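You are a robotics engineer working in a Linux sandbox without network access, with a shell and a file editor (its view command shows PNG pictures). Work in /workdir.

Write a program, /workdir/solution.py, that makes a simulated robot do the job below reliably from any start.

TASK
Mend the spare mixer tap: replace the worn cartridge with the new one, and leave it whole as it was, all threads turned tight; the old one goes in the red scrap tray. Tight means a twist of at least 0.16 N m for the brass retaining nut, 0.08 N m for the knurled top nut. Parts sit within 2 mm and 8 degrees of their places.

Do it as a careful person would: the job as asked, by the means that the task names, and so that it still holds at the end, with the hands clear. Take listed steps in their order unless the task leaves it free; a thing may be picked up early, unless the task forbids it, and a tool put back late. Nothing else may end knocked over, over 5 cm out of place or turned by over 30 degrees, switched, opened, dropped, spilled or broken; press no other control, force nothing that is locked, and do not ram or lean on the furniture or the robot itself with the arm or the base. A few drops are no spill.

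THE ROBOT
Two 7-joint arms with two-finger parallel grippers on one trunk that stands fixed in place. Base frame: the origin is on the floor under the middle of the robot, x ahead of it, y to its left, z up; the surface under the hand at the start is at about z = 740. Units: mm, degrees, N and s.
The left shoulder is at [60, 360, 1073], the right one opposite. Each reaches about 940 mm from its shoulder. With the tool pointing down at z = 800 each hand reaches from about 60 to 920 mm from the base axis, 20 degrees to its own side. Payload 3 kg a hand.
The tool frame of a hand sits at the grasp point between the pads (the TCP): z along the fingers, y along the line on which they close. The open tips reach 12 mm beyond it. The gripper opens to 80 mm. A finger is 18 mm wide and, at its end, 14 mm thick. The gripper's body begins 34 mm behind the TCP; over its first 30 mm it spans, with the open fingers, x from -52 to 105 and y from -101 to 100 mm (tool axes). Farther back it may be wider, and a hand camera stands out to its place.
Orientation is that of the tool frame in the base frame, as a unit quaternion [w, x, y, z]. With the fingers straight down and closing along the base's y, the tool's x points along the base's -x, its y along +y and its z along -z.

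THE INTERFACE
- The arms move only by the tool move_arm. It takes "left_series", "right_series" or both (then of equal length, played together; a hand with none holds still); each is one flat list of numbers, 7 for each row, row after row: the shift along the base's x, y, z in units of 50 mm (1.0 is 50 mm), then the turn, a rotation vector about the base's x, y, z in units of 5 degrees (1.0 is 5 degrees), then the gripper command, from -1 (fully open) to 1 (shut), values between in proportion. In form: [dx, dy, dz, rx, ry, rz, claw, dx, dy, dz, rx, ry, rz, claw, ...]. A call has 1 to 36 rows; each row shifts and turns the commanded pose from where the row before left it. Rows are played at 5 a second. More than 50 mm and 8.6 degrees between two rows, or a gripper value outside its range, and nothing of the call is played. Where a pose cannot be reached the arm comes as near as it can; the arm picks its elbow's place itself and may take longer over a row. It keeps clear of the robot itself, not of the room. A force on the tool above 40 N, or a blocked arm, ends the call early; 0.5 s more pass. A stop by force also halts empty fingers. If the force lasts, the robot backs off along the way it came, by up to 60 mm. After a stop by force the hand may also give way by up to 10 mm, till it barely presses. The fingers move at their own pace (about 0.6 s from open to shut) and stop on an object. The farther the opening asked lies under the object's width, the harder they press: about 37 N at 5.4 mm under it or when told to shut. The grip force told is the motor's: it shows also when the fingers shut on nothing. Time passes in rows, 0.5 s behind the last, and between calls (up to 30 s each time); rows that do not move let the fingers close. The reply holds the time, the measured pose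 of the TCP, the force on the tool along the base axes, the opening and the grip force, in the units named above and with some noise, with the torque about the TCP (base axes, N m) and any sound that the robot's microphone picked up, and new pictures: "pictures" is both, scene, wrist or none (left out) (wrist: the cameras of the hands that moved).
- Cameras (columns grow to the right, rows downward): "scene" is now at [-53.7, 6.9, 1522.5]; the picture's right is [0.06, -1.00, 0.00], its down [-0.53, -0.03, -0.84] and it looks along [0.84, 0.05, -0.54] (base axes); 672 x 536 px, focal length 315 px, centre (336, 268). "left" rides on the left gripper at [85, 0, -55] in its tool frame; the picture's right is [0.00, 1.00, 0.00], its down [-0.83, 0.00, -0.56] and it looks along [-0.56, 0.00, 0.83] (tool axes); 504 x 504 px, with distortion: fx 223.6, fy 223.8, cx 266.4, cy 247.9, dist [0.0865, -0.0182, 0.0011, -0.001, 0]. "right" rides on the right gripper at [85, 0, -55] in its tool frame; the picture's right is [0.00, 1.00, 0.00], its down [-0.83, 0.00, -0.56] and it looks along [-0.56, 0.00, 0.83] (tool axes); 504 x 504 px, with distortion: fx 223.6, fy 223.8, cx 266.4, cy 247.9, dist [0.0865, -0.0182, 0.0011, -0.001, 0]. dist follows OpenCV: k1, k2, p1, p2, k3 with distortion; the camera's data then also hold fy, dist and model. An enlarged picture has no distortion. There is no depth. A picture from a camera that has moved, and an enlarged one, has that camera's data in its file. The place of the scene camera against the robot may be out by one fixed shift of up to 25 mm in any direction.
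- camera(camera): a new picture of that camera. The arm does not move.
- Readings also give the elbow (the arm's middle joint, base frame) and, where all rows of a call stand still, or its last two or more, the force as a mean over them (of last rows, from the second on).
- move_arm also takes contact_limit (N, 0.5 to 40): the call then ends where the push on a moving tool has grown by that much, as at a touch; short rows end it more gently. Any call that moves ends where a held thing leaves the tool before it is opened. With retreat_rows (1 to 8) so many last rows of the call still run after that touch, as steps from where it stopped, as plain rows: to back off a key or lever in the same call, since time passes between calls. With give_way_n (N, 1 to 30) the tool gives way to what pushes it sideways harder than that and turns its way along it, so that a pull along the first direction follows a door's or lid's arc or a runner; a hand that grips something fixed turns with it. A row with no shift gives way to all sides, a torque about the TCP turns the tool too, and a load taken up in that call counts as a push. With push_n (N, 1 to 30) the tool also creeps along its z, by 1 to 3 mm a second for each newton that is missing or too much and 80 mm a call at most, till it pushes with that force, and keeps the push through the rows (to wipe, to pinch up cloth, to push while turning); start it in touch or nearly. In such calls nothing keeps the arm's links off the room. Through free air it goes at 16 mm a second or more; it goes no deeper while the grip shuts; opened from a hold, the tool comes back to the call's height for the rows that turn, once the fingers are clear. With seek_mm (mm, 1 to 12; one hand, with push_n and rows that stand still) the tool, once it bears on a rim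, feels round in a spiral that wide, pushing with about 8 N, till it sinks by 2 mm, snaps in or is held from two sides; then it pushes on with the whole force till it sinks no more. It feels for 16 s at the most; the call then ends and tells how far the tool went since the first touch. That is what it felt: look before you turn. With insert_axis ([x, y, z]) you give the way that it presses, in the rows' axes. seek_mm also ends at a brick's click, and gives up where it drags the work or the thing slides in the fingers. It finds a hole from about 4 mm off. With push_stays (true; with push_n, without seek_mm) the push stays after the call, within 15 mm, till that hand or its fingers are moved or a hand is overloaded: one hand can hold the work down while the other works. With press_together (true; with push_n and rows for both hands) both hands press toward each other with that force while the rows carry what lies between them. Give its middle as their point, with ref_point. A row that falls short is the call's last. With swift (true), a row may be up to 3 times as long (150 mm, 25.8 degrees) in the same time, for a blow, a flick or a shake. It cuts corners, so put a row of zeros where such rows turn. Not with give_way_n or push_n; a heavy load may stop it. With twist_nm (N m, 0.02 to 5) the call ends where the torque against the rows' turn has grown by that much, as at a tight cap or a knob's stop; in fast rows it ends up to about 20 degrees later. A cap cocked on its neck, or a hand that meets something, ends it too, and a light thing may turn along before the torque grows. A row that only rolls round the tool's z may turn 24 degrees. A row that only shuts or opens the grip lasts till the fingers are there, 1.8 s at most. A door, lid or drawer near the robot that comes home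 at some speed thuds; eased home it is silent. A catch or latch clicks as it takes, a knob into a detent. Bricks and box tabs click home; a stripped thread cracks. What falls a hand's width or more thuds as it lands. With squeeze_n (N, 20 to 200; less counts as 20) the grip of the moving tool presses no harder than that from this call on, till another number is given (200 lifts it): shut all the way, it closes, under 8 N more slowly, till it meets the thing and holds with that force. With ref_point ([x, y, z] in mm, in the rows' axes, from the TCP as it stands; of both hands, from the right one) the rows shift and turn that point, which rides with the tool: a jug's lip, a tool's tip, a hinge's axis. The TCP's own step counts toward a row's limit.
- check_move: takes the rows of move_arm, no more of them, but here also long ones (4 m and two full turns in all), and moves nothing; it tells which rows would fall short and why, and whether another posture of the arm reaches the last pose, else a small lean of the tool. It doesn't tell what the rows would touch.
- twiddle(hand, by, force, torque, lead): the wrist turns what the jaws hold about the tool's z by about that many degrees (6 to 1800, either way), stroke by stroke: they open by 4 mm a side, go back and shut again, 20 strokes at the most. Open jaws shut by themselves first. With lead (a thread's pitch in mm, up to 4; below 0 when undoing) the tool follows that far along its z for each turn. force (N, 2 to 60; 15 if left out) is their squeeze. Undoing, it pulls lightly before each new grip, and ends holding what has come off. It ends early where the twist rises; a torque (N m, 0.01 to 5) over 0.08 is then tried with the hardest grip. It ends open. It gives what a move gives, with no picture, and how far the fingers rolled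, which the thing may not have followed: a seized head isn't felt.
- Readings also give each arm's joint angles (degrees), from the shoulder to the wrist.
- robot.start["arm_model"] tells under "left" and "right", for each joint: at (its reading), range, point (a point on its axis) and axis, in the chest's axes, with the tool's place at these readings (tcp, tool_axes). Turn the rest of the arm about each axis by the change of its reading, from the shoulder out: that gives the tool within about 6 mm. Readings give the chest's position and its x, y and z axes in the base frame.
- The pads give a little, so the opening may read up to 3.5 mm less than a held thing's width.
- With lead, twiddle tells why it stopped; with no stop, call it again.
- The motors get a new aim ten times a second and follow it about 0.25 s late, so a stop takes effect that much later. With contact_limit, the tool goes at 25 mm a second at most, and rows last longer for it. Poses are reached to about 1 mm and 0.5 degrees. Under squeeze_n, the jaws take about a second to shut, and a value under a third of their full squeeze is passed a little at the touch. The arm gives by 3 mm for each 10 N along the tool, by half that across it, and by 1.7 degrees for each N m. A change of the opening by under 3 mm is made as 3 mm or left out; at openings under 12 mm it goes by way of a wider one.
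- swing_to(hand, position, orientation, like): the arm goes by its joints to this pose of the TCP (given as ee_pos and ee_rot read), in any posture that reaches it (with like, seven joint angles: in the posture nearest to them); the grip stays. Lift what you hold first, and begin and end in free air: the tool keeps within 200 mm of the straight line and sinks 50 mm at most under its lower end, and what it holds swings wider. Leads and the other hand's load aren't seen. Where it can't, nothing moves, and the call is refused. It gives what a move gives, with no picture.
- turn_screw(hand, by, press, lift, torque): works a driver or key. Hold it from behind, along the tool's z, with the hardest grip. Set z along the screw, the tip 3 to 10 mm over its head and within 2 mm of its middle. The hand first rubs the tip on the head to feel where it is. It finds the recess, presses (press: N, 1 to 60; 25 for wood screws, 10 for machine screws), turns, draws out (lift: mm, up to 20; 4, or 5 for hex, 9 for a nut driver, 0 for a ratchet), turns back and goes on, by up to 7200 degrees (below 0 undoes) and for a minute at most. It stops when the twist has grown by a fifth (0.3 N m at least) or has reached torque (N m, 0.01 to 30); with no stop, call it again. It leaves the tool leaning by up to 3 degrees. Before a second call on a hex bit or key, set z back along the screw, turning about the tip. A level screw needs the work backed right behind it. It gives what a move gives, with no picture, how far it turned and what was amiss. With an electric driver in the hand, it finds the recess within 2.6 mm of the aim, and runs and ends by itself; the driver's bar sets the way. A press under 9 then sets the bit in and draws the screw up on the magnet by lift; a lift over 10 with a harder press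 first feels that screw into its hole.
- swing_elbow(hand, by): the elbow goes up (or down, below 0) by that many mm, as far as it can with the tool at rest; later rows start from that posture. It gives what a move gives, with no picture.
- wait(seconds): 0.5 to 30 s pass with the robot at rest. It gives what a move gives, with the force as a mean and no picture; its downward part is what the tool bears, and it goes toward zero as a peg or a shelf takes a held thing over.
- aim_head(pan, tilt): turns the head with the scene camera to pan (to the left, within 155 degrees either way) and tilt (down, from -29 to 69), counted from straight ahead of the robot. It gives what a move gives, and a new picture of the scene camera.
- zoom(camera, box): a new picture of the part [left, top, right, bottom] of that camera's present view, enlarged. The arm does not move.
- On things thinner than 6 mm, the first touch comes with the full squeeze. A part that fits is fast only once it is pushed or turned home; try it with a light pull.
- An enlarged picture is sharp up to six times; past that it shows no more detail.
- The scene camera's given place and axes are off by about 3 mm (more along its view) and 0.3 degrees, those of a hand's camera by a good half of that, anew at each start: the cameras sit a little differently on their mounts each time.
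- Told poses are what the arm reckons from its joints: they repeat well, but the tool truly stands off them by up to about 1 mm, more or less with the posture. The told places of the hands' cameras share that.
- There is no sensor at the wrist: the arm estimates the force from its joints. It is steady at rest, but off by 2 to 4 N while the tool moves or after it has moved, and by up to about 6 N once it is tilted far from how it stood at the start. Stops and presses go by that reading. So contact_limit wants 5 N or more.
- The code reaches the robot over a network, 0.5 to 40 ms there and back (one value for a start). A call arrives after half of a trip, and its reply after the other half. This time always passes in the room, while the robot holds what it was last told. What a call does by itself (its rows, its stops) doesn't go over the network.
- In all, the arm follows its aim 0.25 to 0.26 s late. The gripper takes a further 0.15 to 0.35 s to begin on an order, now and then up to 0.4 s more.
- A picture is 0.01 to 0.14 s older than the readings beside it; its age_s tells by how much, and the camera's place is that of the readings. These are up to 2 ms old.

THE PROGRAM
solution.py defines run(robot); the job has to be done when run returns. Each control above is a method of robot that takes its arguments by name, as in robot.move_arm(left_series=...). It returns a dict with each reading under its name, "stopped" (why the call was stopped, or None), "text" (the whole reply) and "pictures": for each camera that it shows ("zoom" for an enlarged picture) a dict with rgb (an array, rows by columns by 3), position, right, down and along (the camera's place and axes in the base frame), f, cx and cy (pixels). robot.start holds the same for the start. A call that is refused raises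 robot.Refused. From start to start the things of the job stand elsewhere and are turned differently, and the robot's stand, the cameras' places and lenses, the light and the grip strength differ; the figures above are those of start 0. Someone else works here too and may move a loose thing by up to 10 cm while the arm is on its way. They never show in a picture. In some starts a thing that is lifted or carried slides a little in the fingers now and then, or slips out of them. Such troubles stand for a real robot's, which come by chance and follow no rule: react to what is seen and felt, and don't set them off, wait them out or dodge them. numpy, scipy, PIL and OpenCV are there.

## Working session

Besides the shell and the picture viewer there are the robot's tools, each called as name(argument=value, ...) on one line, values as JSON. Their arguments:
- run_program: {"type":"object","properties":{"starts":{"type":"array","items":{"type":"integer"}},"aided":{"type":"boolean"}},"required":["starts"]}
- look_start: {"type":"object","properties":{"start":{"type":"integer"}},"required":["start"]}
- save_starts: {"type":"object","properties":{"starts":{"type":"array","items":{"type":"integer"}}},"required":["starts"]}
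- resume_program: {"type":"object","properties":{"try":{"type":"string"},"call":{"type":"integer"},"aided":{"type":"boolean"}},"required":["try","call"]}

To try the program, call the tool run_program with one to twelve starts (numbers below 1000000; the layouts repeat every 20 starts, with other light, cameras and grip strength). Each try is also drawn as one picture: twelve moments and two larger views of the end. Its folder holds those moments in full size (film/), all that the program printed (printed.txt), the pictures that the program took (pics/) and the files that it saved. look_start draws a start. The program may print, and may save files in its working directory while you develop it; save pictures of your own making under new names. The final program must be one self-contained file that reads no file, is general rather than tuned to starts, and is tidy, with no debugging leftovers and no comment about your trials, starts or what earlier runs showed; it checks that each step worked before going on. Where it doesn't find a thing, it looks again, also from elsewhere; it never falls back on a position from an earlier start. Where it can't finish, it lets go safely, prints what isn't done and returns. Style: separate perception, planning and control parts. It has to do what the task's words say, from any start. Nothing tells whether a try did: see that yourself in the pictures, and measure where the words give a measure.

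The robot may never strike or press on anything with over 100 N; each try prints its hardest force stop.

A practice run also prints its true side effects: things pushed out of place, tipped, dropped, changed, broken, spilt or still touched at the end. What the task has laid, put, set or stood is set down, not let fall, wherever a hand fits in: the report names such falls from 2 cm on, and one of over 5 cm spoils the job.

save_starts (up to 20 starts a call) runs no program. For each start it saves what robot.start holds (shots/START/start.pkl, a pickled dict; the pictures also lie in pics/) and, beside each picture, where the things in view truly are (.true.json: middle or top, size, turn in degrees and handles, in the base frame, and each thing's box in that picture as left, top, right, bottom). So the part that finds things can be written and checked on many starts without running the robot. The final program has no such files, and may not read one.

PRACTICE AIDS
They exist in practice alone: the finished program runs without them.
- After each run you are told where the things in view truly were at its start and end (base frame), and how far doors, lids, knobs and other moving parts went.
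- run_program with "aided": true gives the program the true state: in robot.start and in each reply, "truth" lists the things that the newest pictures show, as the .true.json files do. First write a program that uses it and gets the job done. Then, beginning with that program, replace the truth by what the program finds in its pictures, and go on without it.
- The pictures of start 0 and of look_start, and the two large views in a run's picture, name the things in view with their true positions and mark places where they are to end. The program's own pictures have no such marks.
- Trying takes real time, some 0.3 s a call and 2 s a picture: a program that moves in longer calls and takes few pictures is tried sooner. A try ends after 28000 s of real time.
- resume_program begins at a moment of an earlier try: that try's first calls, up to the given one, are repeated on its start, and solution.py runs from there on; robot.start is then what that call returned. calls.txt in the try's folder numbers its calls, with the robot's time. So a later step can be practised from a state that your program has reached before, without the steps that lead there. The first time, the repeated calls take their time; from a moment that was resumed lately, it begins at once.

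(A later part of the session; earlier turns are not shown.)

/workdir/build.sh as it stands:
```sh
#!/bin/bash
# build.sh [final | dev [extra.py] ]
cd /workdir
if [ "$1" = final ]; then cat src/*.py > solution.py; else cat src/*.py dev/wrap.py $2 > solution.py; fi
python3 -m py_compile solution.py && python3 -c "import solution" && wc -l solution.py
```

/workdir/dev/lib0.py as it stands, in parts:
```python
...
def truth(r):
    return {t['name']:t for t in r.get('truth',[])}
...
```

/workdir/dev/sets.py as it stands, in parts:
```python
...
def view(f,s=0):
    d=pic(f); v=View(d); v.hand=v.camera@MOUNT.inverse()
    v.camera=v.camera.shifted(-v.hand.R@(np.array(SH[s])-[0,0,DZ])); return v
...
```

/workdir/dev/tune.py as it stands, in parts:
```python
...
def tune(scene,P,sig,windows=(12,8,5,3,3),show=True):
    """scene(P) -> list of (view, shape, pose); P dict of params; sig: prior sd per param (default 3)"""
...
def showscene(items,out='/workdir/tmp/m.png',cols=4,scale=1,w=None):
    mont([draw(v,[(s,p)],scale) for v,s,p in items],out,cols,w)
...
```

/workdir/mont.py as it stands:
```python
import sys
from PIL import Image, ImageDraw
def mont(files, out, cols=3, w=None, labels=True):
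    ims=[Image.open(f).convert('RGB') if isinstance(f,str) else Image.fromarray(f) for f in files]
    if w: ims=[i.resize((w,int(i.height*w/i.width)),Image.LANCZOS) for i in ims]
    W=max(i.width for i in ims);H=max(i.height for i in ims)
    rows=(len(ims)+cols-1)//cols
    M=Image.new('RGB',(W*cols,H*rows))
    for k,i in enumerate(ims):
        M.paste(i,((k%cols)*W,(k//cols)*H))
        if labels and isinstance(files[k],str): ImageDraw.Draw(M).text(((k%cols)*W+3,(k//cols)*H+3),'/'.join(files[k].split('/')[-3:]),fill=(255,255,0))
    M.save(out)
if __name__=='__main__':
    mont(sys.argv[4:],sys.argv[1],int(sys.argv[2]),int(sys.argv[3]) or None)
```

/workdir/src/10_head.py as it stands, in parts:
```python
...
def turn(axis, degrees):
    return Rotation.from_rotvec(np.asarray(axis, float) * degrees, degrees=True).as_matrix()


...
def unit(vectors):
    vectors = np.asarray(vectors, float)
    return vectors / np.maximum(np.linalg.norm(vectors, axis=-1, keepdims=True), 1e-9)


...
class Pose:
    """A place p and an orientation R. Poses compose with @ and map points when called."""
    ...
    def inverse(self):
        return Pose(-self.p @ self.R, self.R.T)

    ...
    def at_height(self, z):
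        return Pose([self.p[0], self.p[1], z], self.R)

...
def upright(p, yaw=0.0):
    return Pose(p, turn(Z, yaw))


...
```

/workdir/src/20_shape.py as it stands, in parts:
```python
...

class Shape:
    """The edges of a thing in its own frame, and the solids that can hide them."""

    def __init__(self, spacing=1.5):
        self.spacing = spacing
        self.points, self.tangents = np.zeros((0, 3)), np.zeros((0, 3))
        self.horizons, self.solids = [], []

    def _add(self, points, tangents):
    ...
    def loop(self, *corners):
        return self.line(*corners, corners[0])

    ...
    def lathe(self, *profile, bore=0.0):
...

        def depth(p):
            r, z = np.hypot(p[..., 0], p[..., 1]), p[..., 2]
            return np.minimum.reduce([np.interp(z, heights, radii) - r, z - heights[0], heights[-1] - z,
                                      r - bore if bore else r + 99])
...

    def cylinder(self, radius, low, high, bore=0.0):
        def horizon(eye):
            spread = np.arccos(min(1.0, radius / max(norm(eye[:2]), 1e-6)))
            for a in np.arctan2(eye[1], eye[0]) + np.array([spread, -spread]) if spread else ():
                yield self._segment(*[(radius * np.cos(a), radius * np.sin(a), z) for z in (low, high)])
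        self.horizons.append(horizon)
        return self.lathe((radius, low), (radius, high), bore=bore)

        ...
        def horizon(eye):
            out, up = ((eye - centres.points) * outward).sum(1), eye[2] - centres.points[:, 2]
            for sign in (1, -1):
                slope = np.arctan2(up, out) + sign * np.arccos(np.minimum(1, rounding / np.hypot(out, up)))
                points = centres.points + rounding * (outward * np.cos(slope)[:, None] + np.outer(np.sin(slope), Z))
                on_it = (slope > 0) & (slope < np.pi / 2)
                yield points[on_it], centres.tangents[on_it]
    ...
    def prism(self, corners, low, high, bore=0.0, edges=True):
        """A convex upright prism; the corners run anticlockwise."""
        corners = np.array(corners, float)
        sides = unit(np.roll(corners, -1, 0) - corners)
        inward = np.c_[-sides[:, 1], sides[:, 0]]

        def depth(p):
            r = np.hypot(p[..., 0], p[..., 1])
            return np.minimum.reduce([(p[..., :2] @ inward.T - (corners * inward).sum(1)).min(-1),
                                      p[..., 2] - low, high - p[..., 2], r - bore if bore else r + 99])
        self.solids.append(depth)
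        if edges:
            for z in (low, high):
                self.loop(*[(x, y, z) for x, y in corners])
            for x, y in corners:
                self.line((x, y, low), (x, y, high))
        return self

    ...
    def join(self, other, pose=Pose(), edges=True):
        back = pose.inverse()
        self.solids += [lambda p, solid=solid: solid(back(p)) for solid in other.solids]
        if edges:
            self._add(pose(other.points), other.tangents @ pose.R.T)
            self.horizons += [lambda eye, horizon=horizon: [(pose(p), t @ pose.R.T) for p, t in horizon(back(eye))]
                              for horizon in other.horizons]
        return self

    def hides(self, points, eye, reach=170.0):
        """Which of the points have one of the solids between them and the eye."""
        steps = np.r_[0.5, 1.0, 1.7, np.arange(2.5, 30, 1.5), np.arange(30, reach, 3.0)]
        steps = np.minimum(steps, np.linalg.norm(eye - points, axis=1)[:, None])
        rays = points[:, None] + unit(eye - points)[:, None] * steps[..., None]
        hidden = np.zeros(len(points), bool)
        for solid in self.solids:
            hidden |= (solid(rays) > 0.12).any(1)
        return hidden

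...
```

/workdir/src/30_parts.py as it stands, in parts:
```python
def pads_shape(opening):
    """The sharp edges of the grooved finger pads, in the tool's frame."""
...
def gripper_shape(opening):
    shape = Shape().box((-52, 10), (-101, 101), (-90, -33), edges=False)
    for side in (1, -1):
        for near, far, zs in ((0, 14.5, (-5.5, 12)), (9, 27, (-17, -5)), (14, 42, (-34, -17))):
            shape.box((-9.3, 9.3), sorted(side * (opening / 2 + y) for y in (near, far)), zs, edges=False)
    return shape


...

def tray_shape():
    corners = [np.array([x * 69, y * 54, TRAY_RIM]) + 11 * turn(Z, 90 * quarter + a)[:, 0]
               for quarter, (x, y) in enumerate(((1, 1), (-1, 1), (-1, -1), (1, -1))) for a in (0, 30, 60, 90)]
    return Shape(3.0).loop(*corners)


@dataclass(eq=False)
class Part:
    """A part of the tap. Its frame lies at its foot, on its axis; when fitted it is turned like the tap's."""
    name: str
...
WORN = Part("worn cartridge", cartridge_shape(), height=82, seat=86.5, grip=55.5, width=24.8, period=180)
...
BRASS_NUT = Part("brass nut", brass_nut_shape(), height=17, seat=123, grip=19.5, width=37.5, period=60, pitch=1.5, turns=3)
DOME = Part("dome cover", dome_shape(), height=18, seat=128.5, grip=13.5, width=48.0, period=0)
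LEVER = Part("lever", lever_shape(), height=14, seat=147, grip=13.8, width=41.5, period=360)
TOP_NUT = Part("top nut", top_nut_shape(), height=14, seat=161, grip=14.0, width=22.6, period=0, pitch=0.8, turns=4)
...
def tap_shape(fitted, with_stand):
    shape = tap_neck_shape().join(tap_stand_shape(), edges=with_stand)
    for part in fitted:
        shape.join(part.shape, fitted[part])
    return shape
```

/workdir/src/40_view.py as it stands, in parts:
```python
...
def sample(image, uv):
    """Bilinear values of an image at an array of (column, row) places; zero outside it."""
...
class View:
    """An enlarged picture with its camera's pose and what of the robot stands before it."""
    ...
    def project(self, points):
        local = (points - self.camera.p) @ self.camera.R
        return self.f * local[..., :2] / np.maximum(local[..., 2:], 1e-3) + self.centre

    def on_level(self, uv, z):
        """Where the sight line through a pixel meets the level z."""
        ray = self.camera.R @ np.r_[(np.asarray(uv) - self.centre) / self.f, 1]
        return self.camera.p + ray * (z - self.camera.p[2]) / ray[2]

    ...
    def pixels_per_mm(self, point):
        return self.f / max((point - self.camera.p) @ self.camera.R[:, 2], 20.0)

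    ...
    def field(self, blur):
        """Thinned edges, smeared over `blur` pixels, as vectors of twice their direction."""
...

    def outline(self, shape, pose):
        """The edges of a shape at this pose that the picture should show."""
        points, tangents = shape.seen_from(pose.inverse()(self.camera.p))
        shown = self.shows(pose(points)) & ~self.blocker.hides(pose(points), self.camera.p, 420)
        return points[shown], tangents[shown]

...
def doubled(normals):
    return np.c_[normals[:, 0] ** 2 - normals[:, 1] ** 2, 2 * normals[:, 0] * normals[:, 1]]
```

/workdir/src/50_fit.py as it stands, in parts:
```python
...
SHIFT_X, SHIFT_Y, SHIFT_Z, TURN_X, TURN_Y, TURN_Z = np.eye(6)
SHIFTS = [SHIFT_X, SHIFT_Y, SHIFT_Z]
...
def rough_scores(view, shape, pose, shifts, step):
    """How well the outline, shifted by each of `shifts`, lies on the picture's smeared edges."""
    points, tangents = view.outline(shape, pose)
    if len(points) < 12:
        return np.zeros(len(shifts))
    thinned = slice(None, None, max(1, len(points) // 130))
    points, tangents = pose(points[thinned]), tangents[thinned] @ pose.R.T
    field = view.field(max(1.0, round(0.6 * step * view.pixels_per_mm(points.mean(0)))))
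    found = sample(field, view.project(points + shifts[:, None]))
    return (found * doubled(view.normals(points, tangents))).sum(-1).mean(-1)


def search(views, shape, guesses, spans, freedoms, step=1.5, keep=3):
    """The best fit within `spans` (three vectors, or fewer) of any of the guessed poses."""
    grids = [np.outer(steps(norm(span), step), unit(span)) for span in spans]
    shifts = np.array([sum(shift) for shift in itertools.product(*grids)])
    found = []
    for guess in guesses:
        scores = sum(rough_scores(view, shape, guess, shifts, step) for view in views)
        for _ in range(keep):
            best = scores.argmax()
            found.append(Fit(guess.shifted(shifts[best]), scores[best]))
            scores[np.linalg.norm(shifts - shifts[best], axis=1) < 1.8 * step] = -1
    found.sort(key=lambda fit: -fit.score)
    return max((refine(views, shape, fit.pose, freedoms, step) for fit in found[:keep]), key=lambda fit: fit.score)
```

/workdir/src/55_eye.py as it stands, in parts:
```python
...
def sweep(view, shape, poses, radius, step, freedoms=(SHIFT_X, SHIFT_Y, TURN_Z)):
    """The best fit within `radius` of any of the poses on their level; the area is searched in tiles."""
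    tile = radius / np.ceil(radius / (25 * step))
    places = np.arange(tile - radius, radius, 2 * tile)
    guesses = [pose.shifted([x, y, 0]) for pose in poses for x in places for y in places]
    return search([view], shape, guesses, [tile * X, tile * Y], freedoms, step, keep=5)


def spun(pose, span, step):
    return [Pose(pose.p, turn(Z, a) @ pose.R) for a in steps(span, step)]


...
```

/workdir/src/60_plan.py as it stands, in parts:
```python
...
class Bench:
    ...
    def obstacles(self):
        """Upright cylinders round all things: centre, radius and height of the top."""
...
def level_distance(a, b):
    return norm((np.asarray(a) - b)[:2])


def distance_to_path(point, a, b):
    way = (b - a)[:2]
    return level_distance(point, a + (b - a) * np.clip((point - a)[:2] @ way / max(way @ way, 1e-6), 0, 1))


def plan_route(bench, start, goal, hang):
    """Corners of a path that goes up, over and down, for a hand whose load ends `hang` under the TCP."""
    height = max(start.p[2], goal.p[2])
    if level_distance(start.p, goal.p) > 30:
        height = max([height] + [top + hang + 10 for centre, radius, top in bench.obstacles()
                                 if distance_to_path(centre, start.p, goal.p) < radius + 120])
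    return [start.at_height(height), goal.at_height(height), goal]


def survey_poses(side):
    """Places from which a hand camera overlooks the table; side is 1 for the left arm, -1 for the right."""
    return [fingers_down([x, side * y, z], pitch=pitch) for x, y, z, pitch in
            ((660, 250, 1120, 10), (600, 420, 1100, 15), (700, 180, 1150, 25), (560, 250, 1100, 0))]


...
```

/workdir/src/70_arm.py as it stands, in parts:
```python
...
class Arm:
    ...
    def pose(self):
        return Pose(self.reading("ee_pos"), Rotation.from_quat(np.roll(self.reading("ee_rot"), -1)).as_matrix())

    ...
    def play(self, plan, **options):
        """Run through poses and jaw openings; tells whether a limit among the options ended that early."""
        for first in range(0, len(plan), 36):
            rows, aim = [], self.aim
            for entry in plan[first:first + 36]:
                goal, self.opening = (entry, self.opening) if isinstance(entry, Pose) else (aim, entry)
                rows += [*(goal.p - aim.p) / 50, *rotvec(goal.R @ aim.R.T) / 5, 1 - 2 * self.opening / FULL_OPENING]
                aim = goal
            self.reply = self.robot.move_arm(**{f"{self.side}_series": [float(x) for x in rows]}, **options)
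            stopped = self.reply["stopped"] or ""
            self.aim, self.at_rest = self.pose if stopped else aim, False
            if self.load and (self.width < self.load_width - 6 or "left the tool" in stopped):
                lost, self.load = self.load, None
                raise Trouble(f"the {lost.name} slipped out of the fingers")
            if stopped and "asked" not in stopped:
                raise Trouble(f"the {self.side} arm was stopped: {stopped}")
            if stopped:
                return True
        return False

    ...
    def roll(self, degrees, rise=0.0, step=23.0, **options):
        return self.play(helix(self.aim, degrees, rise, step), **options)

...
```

```bash
cd /workdir; wc -l src/*; ls runs/015_start2; cut -c1-190 runs/015_start2/log.txt | head -32; for s in 3 4 8; do grep -E '#|=' runs/015_start$s/log.txt | cut -c1-130|head -9; done; python3 mont.py tmp/m.png 6 330 runs/015_start{2,8}/o*.jpg
```

```text
   85 src/10_head.py
  117 src/20_shape.py
  104 src/30_parts.py
   92 src/40_view.py
   81 src/50_fit.py
  112 src/55_eye.py
   94 src/60_plan.py
  156 src/70_arm.py
  217 src/80_job.py
 1058 total
calls.txt
film
film.png
log.txt
o003_001.jpg
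o005_003.jpg
o008_002.jpg
o010_004.jpg
o011_005.jpg
o012_006.jpg
o016_007.jpg
o017_008.jpg
o017_009.jpg
pics
printed.txt
solution.py
tape.pkl
> survey 
  1 move l n5  t 2.3 [ 659.   249.5 1120.9] yaw -0.2 tilt 9.9 q7 12.1 F [1.3, 1.1, 0.5] Tz -0.07 w 79.9 g 0.0 
  2 wait l n0  t 3.3 [ 659.1  249.8 1120.7] yaw -0.1 tilt 9.9 q7 12.1 F [1.3, 1.2, 0.5] Tz -0.08 w 79.9 g 0.2 
    #3 calibrate<survey score 0.92 [ 658.87  249.51 1119.71] yaw -0.1 tilt 9.9 (1 guesses 0.2s)
  6 move r n4  t 5.7 [ 659.6 -249.4 1120.1] yaw 0.2 tilt 10.0 q7 11.8 F [-0.9, 0.0, -0.2] Tz 0.47 w 79.9 g 0.1 
  7 wait r n0  t 6.7 [ 659.5 -249.4 1120. ] yaw 0.2 tilt 10.0 q7 11.8 F [-0.9, 0.1, 0.0] Tz 0.46 w 79.9 g 0.0 
    #8 calibrate<survey score 0.95 [ 661.27 -246.27 1121.48] yaw 0.2 tilt 10.0 (1 guesses 0.2s)
    #5 sweep<<genexpr> score 0.63 [809.96 133.73 749.4 ] yaw -2.4 tilt 0.0 (44 guesses 13.5s)
    #10 sweep<<genexpr> score 0.19 [ 795.59 -166.46  737.01] yaw -9.8 tilt 0.0 (44 guesses 17.1s)
> spot_tray left 
> spot_spare left 
    #11 sweep<spot_spare score 0.65 [825.03 400.97 754.4 ] yaw 11.3 tilt 0.0 (13 guesses 1.1s)
> spot_tray right 
    #12 sweep<spot_tray score 0.61 [ 802.1  -174.02  749.4 ] yaw 80.9 tilt 0.0 (47 guesses 1.0s)
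  13 move r n7  t 41.2 [ 419.1 -419.3 1050. ] yaw 0.0 tilt 0.4 q7 -4.1 F [1.9, 1.1, 0.1] Tz 0.13 w 79.9 g 0.0 
> take_off top nut
  14 move l n9  t 44.2 [ 789.3  139.  1120.2] yaw -2.2 tilt 0.5 q7 16.1 F [-0.2, 1.3, 1.4] Tz 0.12 w 65.9 g 0.0 ['left hand out of reach, approached as far as the arm can: row 5 (row 5: the 
  15 wait l n0  t 45.2 [ 789.5  139.1 1120.2] yaw -2.1 tilt 0.5 q7 16.1 F [0.0, 1.1, 1.4] Tz 0.13 w 65.9 g 0.1 
    #16 find_tap<g score 0.70 [810.29 134.32 748.21] yaw -2.2 tilt 0.0 (1 guesses 1.6s)
    #17 find_tap<g score 0.71 [810.27 134.36 748.28] yaw -2.2 tilt 0.0 (1 guesses 1.4s)
    #17 fit_part<inspect score 0.70 [810.46 134.36 908.85] yaw -2.2 tilt 0.0 (1 guesses 0.3s)
   = seat top nut [  0.19   0.01 160.56] yaw 0.0 tilt 0.0
> grasp left top nut 
Traceback (most recent call last):
  File "solution.py", line 1130, in run
    try: _run(r)
         ~~~~^^^
  File "solution.py", line 1058, in run
    Job(robot).run()
    ~~~~~~~~~~~~~~^^
  File "solution.py", line 1047, in run
    self.take_off(part)
```

View /workdir/tmp/m.png

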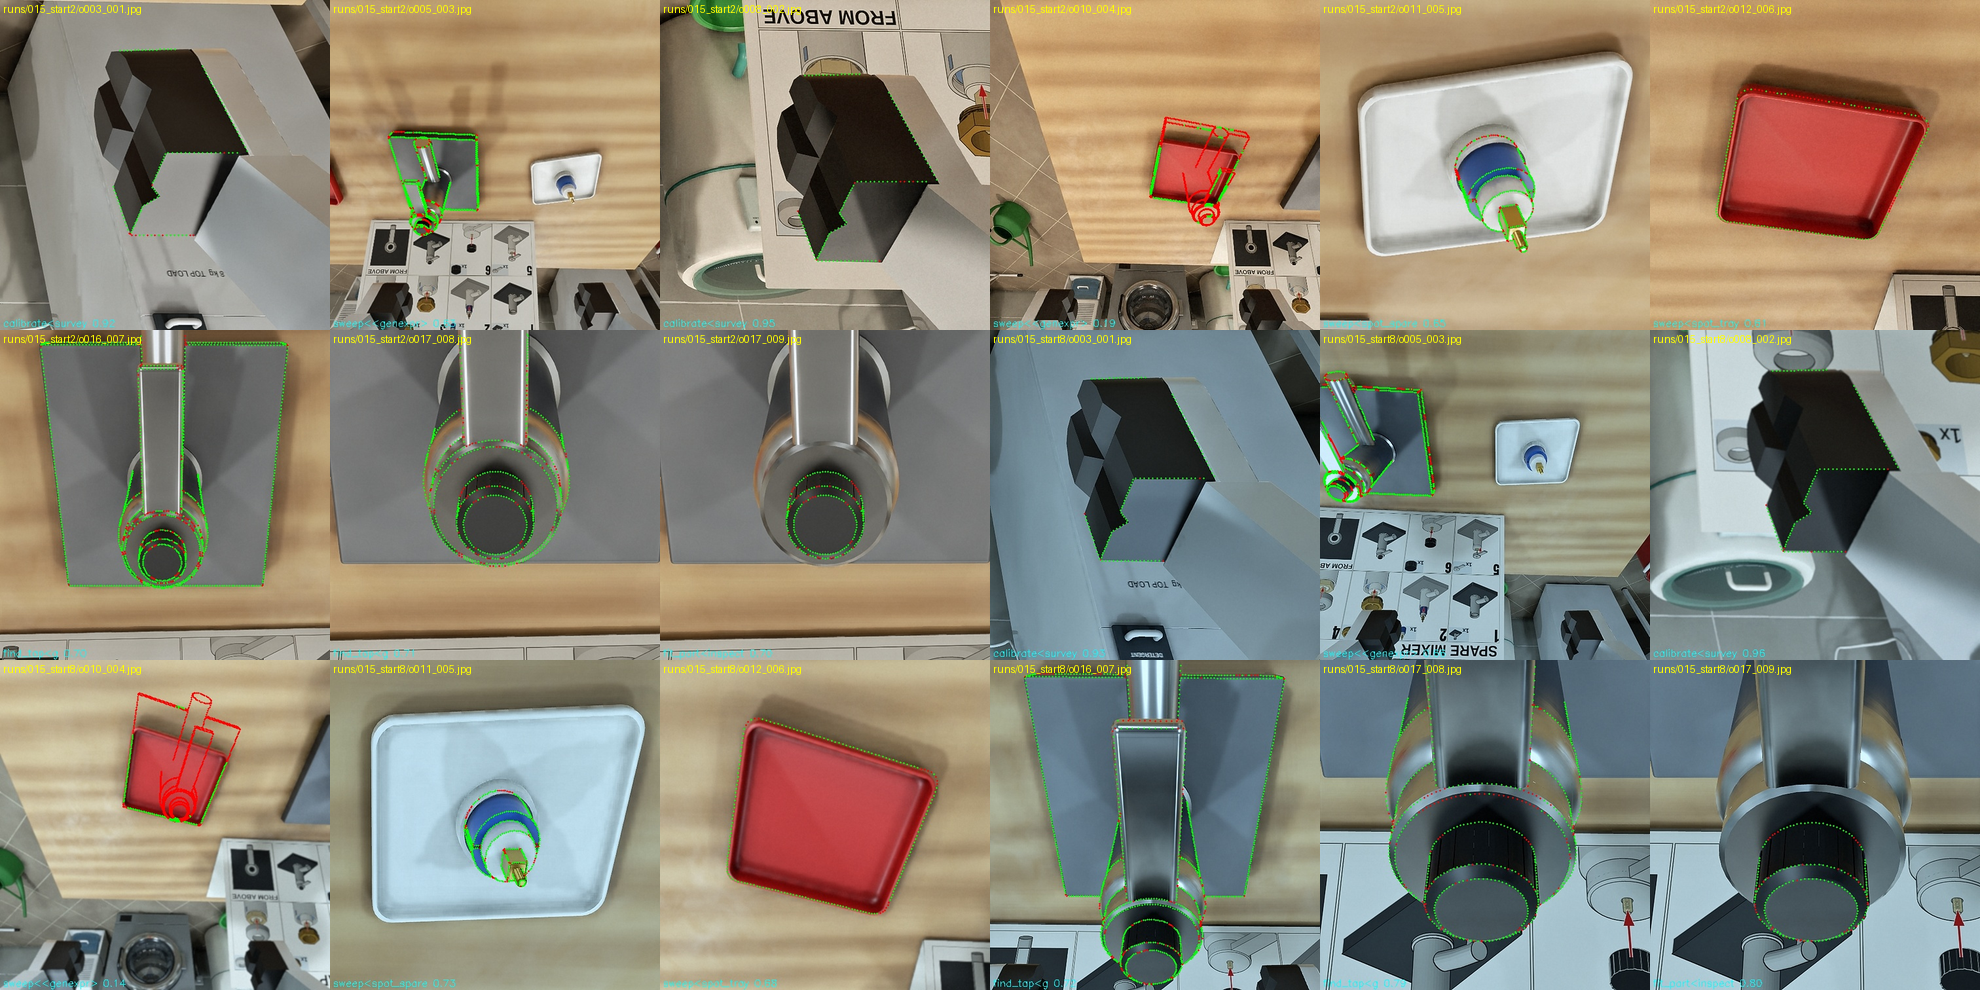

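```bash
cd /workdir && grep -h "out of reach" runs/015_start2/log.txt | head -1; python3 - <<'EOF'
import pickle
T=pickle.load(open('runs/015_start2/tape.pkl','rb')); print(T[14][2]['text']); print(T[14][2]['stopped'])
s=open('src/20_shape.py').read()
a=s.index("        def depth(p):\n            r, z = np.hypot"); b=s.index("    def cylinder(")
s=s[:a]+'''        def cuts(points, rays):
            enter, leave = clip_rays(points, rays, np.array([-Z, Z]), [-heights[0], heights[-1]])
            level = np.maximum((rays[:, :2] ** 2).sum(1), 1e-9)
            nearest = -(points[:, :2] * rays[:, :2]).sum(1) / level
            half = np.sqrt(np.maximum(0, nearest ** 2 + ((radii.max() - SKIN) ** 2 - (points[:, :2] ** 2).sum(1)) / level))
            enter, leave = np.maximum(enter, nearest - half), np.minimum(leave, nearest + half)
            on_the_way = points + rays * np.linspace(enter, leave, 7)[..., None]
            r = np.hypot(on_the_way[..., 0], on_the_way[..., 1])
            inside = (r < np.interp(on_the_way[..., 2], heights, radii) - 0.9 * SKIN) & (r >= (bore and bore + SKIN))
            return (enter < leave) & inside.any(0)
        self.solids.append(cuts)
        return self

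'''+s[b:]
a=s.index("        sides = unit(np.roll"); b=s.index("        if edges:\n            for z in")
s=s[:a]+'''        outward = np.cross(np.c_[unit(np.roll(corners, -1, 0) - corners), np.zeros(len(corners))], Z)
        normals, offsets = np.vstack([outward, -Z, Z]), np.r_[(outward[:, :2] * corners).sum(1), -low, high]

        def cuts(points, rays):
            enter, leave = clip_rays(points, rays, normals, offsets)
            ends = points + rays * np.array([enter, leave])[..., None]
            return (enter < leave) & (np.hypot(ends[..., 0], ends[..., 1]) >= (bore and bore + SKIN)).any(0)
        self.solids.append(cuts)
'''+s[b:]
s=s.replace("[lambda p, solid=solid: solid(back(p)) for solid in other.solids]","[lambda points, rays, cuts=cuts: cuts(back(points), rays @ pose.R) for cuts in other.solids]")
a=s.index("    def hides(")
s=s[:a]+'''    def hides(self, points, eye):
        """Which of the points have one of the solids between them and the eye."""
        hidden = np.zeros(len(points), bool)
        for cuts in self.solids:
            hidden[~hidden] = cuts(points[~hidden], eye - points[~hidden])
        return hidden

    def seen_from(self, eye, most):
        """Points and tangents of the visible edges and outlines, out of about `most` evenly spread ones."""
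        pieces = [(self.points, self.tangents)] + [piece for horizon in self.horizons for piece in horizon(eye)]
        points, tangents = (np.vstack(column) for column in zip(*pieces))
        chosen = np.arange(0, len(points), max(1, len(points) // most))
        chosen = chosen[~self.hides(points[chosen], eye)]
        return points[chosen], tangents[chosen]
'''
s=s.replace("class Shape:",'''SKIN = 0.12          # solids are thinned by this much, so that they do not hide their own edges


def clip_rays(points, rays, normals, offsets):
    """The stretch of each ray, between 0 and 1, that lies behind all of the planes."""
    rate = rays @ normals.T + 1e-12
    crossing = (np.subtract(offsets, SKIN) - points @ normals.T) / rate
    return np.where(rate < 0, crossing, 0).max(1, initial=0), np.where(rate > 0, crossing, 1).min(1, initial=1)


class Shape:''')
open('src/20_shape.py','w').write(s)
s=open('src/40_view.py').read()
s=s.replace("def outline(self, shape, pose):","def outline(self, shape, pose, most=4000):").replace("pose.inverse()(self.camera.p))","pose.inverse()(self.camera.p), most)").replace("self.camera.p, 420)","self.camera.p)")
open('src/40_view.py','w').write(s)
s=open('src/50_fit.py').read()
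a=s.index("    points, tangents = view.outline(shape, pose)\n    if len"); b=s.index("def search(")
s=s[:a]+'''    points, tangents = view.outline(shape, pose, most=max(160, len(shape.points) // 6))
    if len(points) < 12:
        return np.zeros(len(shifts))
    points, tangents = pose(points), tangents @ pose.R.T
    edges = view.field(max(1.0, round(0.6 * step * view.pixels_per_mm(points.mean(0)))))
    local = view.camera.inverse()(points).astype(np.float32) + (shifts @ view.camera.R).astype(np.float32)[:, None]
    found = sample(edges, local[..., :2] * (np.float32(view.f) / local[..., 2:]) + view.centre.astype(np.float32))
    return found.reshape(len(shifts), -1) @ doubled(view.normals(points, tangents)).ravel() / len(points)


'''+s[b:]
open('src/50_fit.py','w').write(s)
s=open('src/60_plan.py').read()
a=s.index("    height = max(start.p[2], goal.p[2])"); b=s.index("def survey_poses")
s=s[:a]+'''    if level_distance(start.p, goal.p) < 30:
        return [goal]
    height = max([bench.table] + [top + hang + 10 for centre, radius, top in bench.obstacles()
                                  if distance_to_path(centre, start.p, goal.p) < radius + 120])
    return [start.at_height(max(height, start.p[2])), goal.at_height(max(height, goal.p[2])), goal]


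'''+s[b:]
open('src/60_plan.py','w').write(s)
s=open('src/70_arm.py').read()
s=s.replace('''stopped = self.reply["stopped"] or ""''','''stopped = self.reply["stopped"] or "out of reach" * ("out of reach" in self.reply["text"])''')
open('src/70_arm.py','w').write(s)
EOF
cat > dev/tape.py <<'EOF'
"""views of a recorded run, with the calibrated mounts"""
from tune import *
import pickle
class FakeArm(Arm):
    def __init__(s,side,reply): s.side=side; s.reply=reply; s.load=None
def views(run):
    T=pickle.load(open(f'/workdir/runs/{run}/tape.pkl','rb')); last=T[0]; V={}; mount={}
    for h in('left','right'):
        l=T[0]['pictures'][h]; mount[h]=FakeArm(h,T[0]).pose.inverse()@Pose(l['position'],np.array([l[a] for a in('right','down','along')]).T)
    for n,(name,k,r) in enumerate(T[1:],1):
        if name!='zoom':
            if 'clock' in r: last=r
            continue
        h=k['camera']; a=FakeArm(h,last); z=dict(r['pictures']['zoom']); z['rgb']=cv2.imdecode(z['rgb'],1)
        v=View(z,a.pose@mount[h],Shape()); v.hand=a.pose; v.w=a.width; v.side=h; v.truth={t['name']:t for t in r.get('truth') or []}; v.n=n; V[n]=v
    for h in mount:
        vs=[v for v in V.values() if v.side==h]
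        f=search(vs[:2],pads_shape(vs[0].w),[vs[0].hand],[7*X,7*Y,7*Z],SHIFTS,.8); m=f.pose.inverse()@vs[0].camera
        for v in vs: v.camera=v.hand@m; v.blocker=Shape().join(gripper_shape(v.w),v.hand)
    return V
EOF
cat > dev/m8.py <<'EOF'
from tape import *
import time
V={s:views(f'015_start{s}') for s in (2,3,4,8)}
print(V[2][12].truth.keys())
def rr(a,b,r,z):
    return [(sx*(a-r)+r*np.cos(t),sy*(b-r)+r*np.sin(t),z) for k,(sx,sy) in enumerate(((1,1),(-1,1),(-1,-1),(1,-1))) for t in (k+np.linspace(0,1,4))*np.pi/2]
def tray(P):
    return Shape(3).loop(*rr(P['a'],P['b'],P['r'],P['h'])).loop(*rr(P['a']-P['d'],P['b']-P['d'],P['r'],0)).prism([p[:2] for p in rr(P['a']-P['d'],P['b']-P['d'],P['r'],0)],0,24,edges=False)
P=dict(a=80,b=65,r=11,h=24,d=1)
def scene(P):
    c=tray(P); out=[]
    for s in V:
        T=V[s][12].truth['red scrap tray']; out.append((V[s][12],c,upright(np.array(T['top'])+[P[f'x{s}'],P[f'y{s}'],-4],T['yaw']+P[f'w{s}'])))
    return out
for s in V:
    for n in 'xyw': P[f'{n}{s}']=0
R=tune(scene,P,{},(8,8,5,5,3,3)); showscene(scene(R),cols=4,w=480)
sh=tap_shape({part: Pose(part.seat * Z) for part in (WORN, BRASS_NUT, DOME, LEVER, TOP_NUT)},True)
for s in V:
    v=V[s][5]; t=time.time(); f=sweep(v,sh,spun(Pose(v.on_level(v.middle,740)),30,6),350,7,SHIFTS+[TURN_Z]); print(f.pose.p,f.score,time.time()-t)
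    t=time.time(); f=search([V[s][16]],sh,[f.pose],[4*X,4*Y,4*Z],SHIFTS+[TURN_Z],2); print(f.pose.p,f.score,time.time()-t)
EOF
cd dev; python3 m8.py
```

```text
  14 move l n9  t 44.2 [ 789.3  139.  1120.2] yaw -2.2 tilt 0.5 q7 16.1 F [-0.2, 1.3, 1.4] Tz 0.12 w 65.9 g 0.0 ['left hand out of reach, approached as far as the arm can: row 5 (row 5: the arm is stretched; short by 7.0 mm ']
clock: 44.2
left_ee_pos: [789.3, 139.0, 1120.2]
left_ee_rot: [0.004, 0.019, 1.0, 0.001]
left_ft_force: [-0.2, 1.3, 1.4]
left_torque: [0.07, 0.04, 0.12]
left_width: 65.9
left_grip_force: 0.0
left_joint angles: [14.5, 52.4, 7.4, 31.2, -6.1, 96.1, 16.1]
left_elbow: [348.0, 275.2, 1201.0]
left hand out of reach, approached as far as the arm can: row 5 (row 5: the arm is stretched; short by 7.0 mm and 0.0 degrees)
right_ee_pos: [419.0, -419.2, 1050.0]
right_ee_rot: [0.002, 0.0, 1.0, -0.001]
right_ft_force: [-0.9, 0.5, -0.6]
right_torque: [-0.12, -0.22, 0.21]
right_width: 79.9
right_grip_force: 0.0
right_joint angles: [1.6, -32.2, -10.5, 152.8, -6.6, 58.9, -3.9]
right_elbow: [-39.0, -377.9, 1384.0]
left joints allow a turn about the tool's z of: [230.0, -100.0]
chest position: [-0.2, 0.1, 1073.0]
chest axes: [[1.0, 0.0, 0.0002], [0.0, 1.0, 0.0], [-0.0002, 0.0, 1.0]]
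head pan, tilt: [-0.8, 39.4]
None
dict_keys(['spare mixer tap', 'new cartridge', 'tap lever', 'dome cover', 'knurled top nut', 'red scrap tray', 'scrap tray', 'spares tray'])
{'a': 80.06, 'b': 63.52, 'r': 9.61, 'h': 24.14, 'd': 1.47, 'x2': -1.23, 'y2': 0.22, 'w2': 0.13, 'x3': -0.81, 'y3': 0.47, 'w3': 0.51, 'x4': -1.39, 'y4': 0.17, 'w4': 0.46, 'x8': -2.54, 'y8': 0.02, 'w8': -0.19} rms 0.75 inl 0.9
[809.99 133.72 749.4 ] 0.6426081657409668 1.1290662288665771
[810.29 134.33 748.19] 0.7105721235275269 0.1530437469482422
[744.56 189.28 734.37] 0.685920000076294 1.1388518810272217
[744.43 189.47 735.05] 0.7577962279319763 0.1475050449371338
[820.3  119.11 729.66] 0.5115000605583191 1.111069679260254
[822.41 119.48 728.77] 0.6427649855613708 0.15409517288208008
[695.85  70.16 745.41] 0.658123791217804 1.0940032005310059
[697.13  69.73 744.59] 0.7377892136573792 0.16689658164978027
```

View /workdir/tmp/m.png

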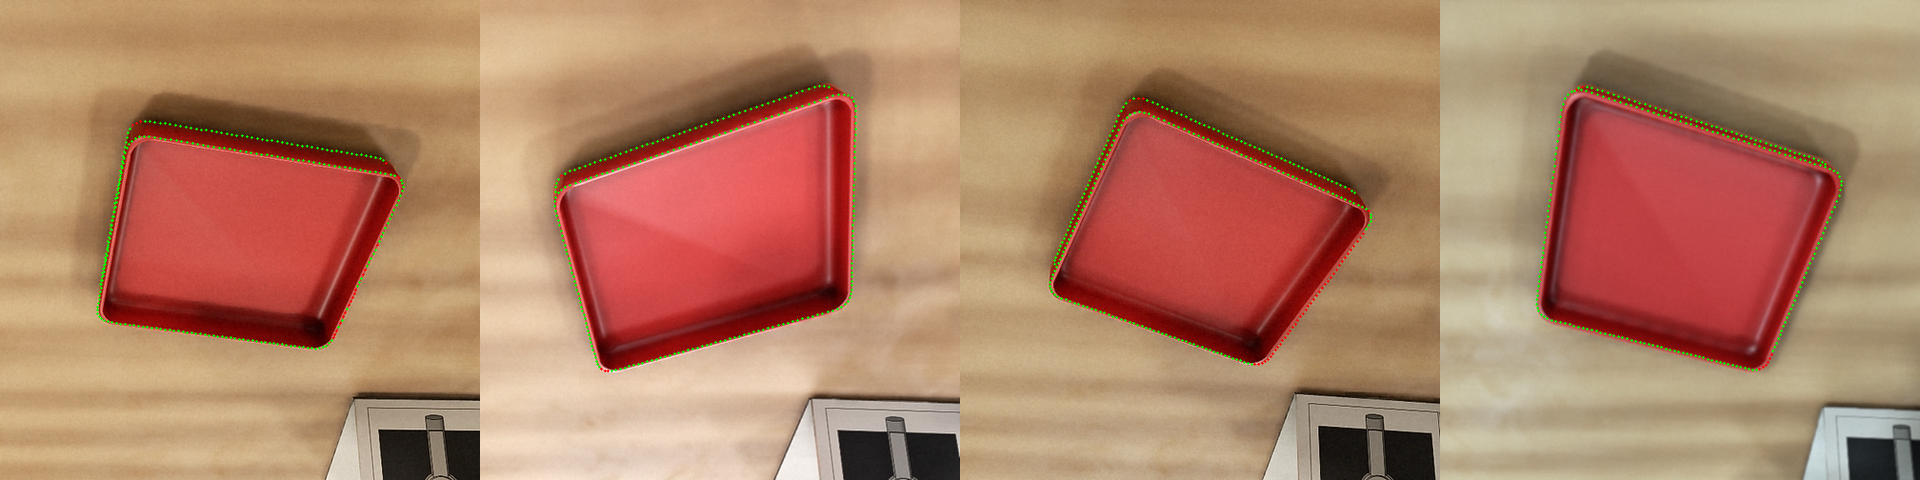

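```bash
cd /workdir && python3 - <<'EOF'
s=open('src/30_parts.py').read()
a=s.index("def tray_shape"); b=s.index("@dataclass(eq=False)")
s=s[:a]+'''def tray_shape():
    def outline(rounding, z):
        return np.array([[x * 70.4, y * 54, z] + rounding * turn(Z, 90 * quarter + a)[:, 0]
                         for quarter, (x, y) in enumerate(((1, 1), (-1, 1), (-1, -1), (1, -1))) for a in (0, 45, 90)])
    foot = outline(8.2, 0)
    return Shape(3.0).loop(*outline(9.6, 24.1)).loop(*foot).prism(foot[:, :2], 0, 24, edges=False)


'''+s[b:]
open('src/30_parts.py','w').write(s)
EOF
./build.sh dev
```

```text
1148 solution.py
```

run_program(starts=[0,1], aided=true)

```text
start 0: the program ran to its end; ended at 172 s after 91 calls; force stops 0; side effects: none; picture: runs/016_start0/film.png
truly, at the start (base frame, mm): spare mixer tap middle [813.0, 119.0, 803.0], turned -93.0 degrees; new cartridge middle [839.0, 378.0, 785.0], turned -93.0 degrees; tap lever middle [792.0, 120.0, 897.0], turned -93.0 degrees; dome cover middle [824.0, 118.0, 877.0], turned -93.0 degrees; knurled top nut middle [824.0, 118.0, 907.0], turned -93.0 degrees; red scrap tray top [823.0, -185.0, 743.0], turned -68.0 degrees
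truly, at the end (base frame, mm): 
^^^^^^^^^^^^^^^^^^^^^^^^^^^^^^^^^^^^^^^^^^^^^^^^^^^^^^^
  File "solution.py", line 788, in go
    self.play(plan)
    ~~~~~~~~~^^^^^^
  File "solution.py", line 770, in play
    raise Trouble(f"the {lost.name} slipped out of the fingers")
<run_path>.Trouble: the brass nut slipped out of the fingers

start 1: the program ran to its end; ended at 270 s after 158 calls; force stops 0; side effects: none; picture: runs/016_start1/film.png
truly, at the start (base frame, mm): spare mixer tap middle [723.0, 177.0, 799.0], turned -83.0 degrees; new cartridge middle [703.0, 431.0, 781.0], turned -87.0 degrees; tap lever middle [702.0, 174.0, 892.0], turned -83.0 degrees; dome cover middle [734.0, 178.0, 872.0], turned -83.0 degrees; knurled top nut middle [734.0, 178.0, 902.0], turned -83.0 degrees; red scrap tray top [751.0, -114.0, 739.0], turned -81.0 degrees; scrap tray middle [751.0, -114.0, 747.0], turned -81.0 degrees; spares tray middle [703.0, 431.0, 744.0], turned -87.0 degrees
truly, at the end (base frame, mm): spare mixer tap middle [723.0, 177.0, 799.0], turned -83.0 degrees; new cartridge middle [735.0, 178.0, 865.0], turned -174.0 degrees; tap lever middle [505.0, 136.0, 746.0], turned -84.0 degrees; brass retaining nut middle [555.0, -9.0, 744.0], turned -83.0 degrees; dome cover middle [524.0, 259.0, 744.0], turned -83.0 degrees; knurled top nut middle [547.0, 66.0, 742.0], turned -80.0 degrees; worn cartridge middle [751.0, -114.0, 780.0], turned -83.0 degrees; red scrap tray top [751.0, -114.0, 739.0], turned -81.0 degrees; leaflet middle [956.0, 204.0, 868.0], turned -83.0 degrees; spares tray middle [703.0, 431.0, 744.0], turned -87.0 degrees; scrap tray middle [751.0, -114.0, 747.0], turned -81.0 degrees
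ion.py", line 1069, in run
    self.put_on(part)
    ~~~~~~~~~~~^^^^^^
  File "solution.py", line 1134, in g
    try: r=fn(s,*a,**k)
           ~~^^^^^^^^^^
  File "solution.py", line 1047, in put_on
    raise Trouble(f"the {part.name} is not home")
<run_path>.Trouble: the new cartridge is not home
```

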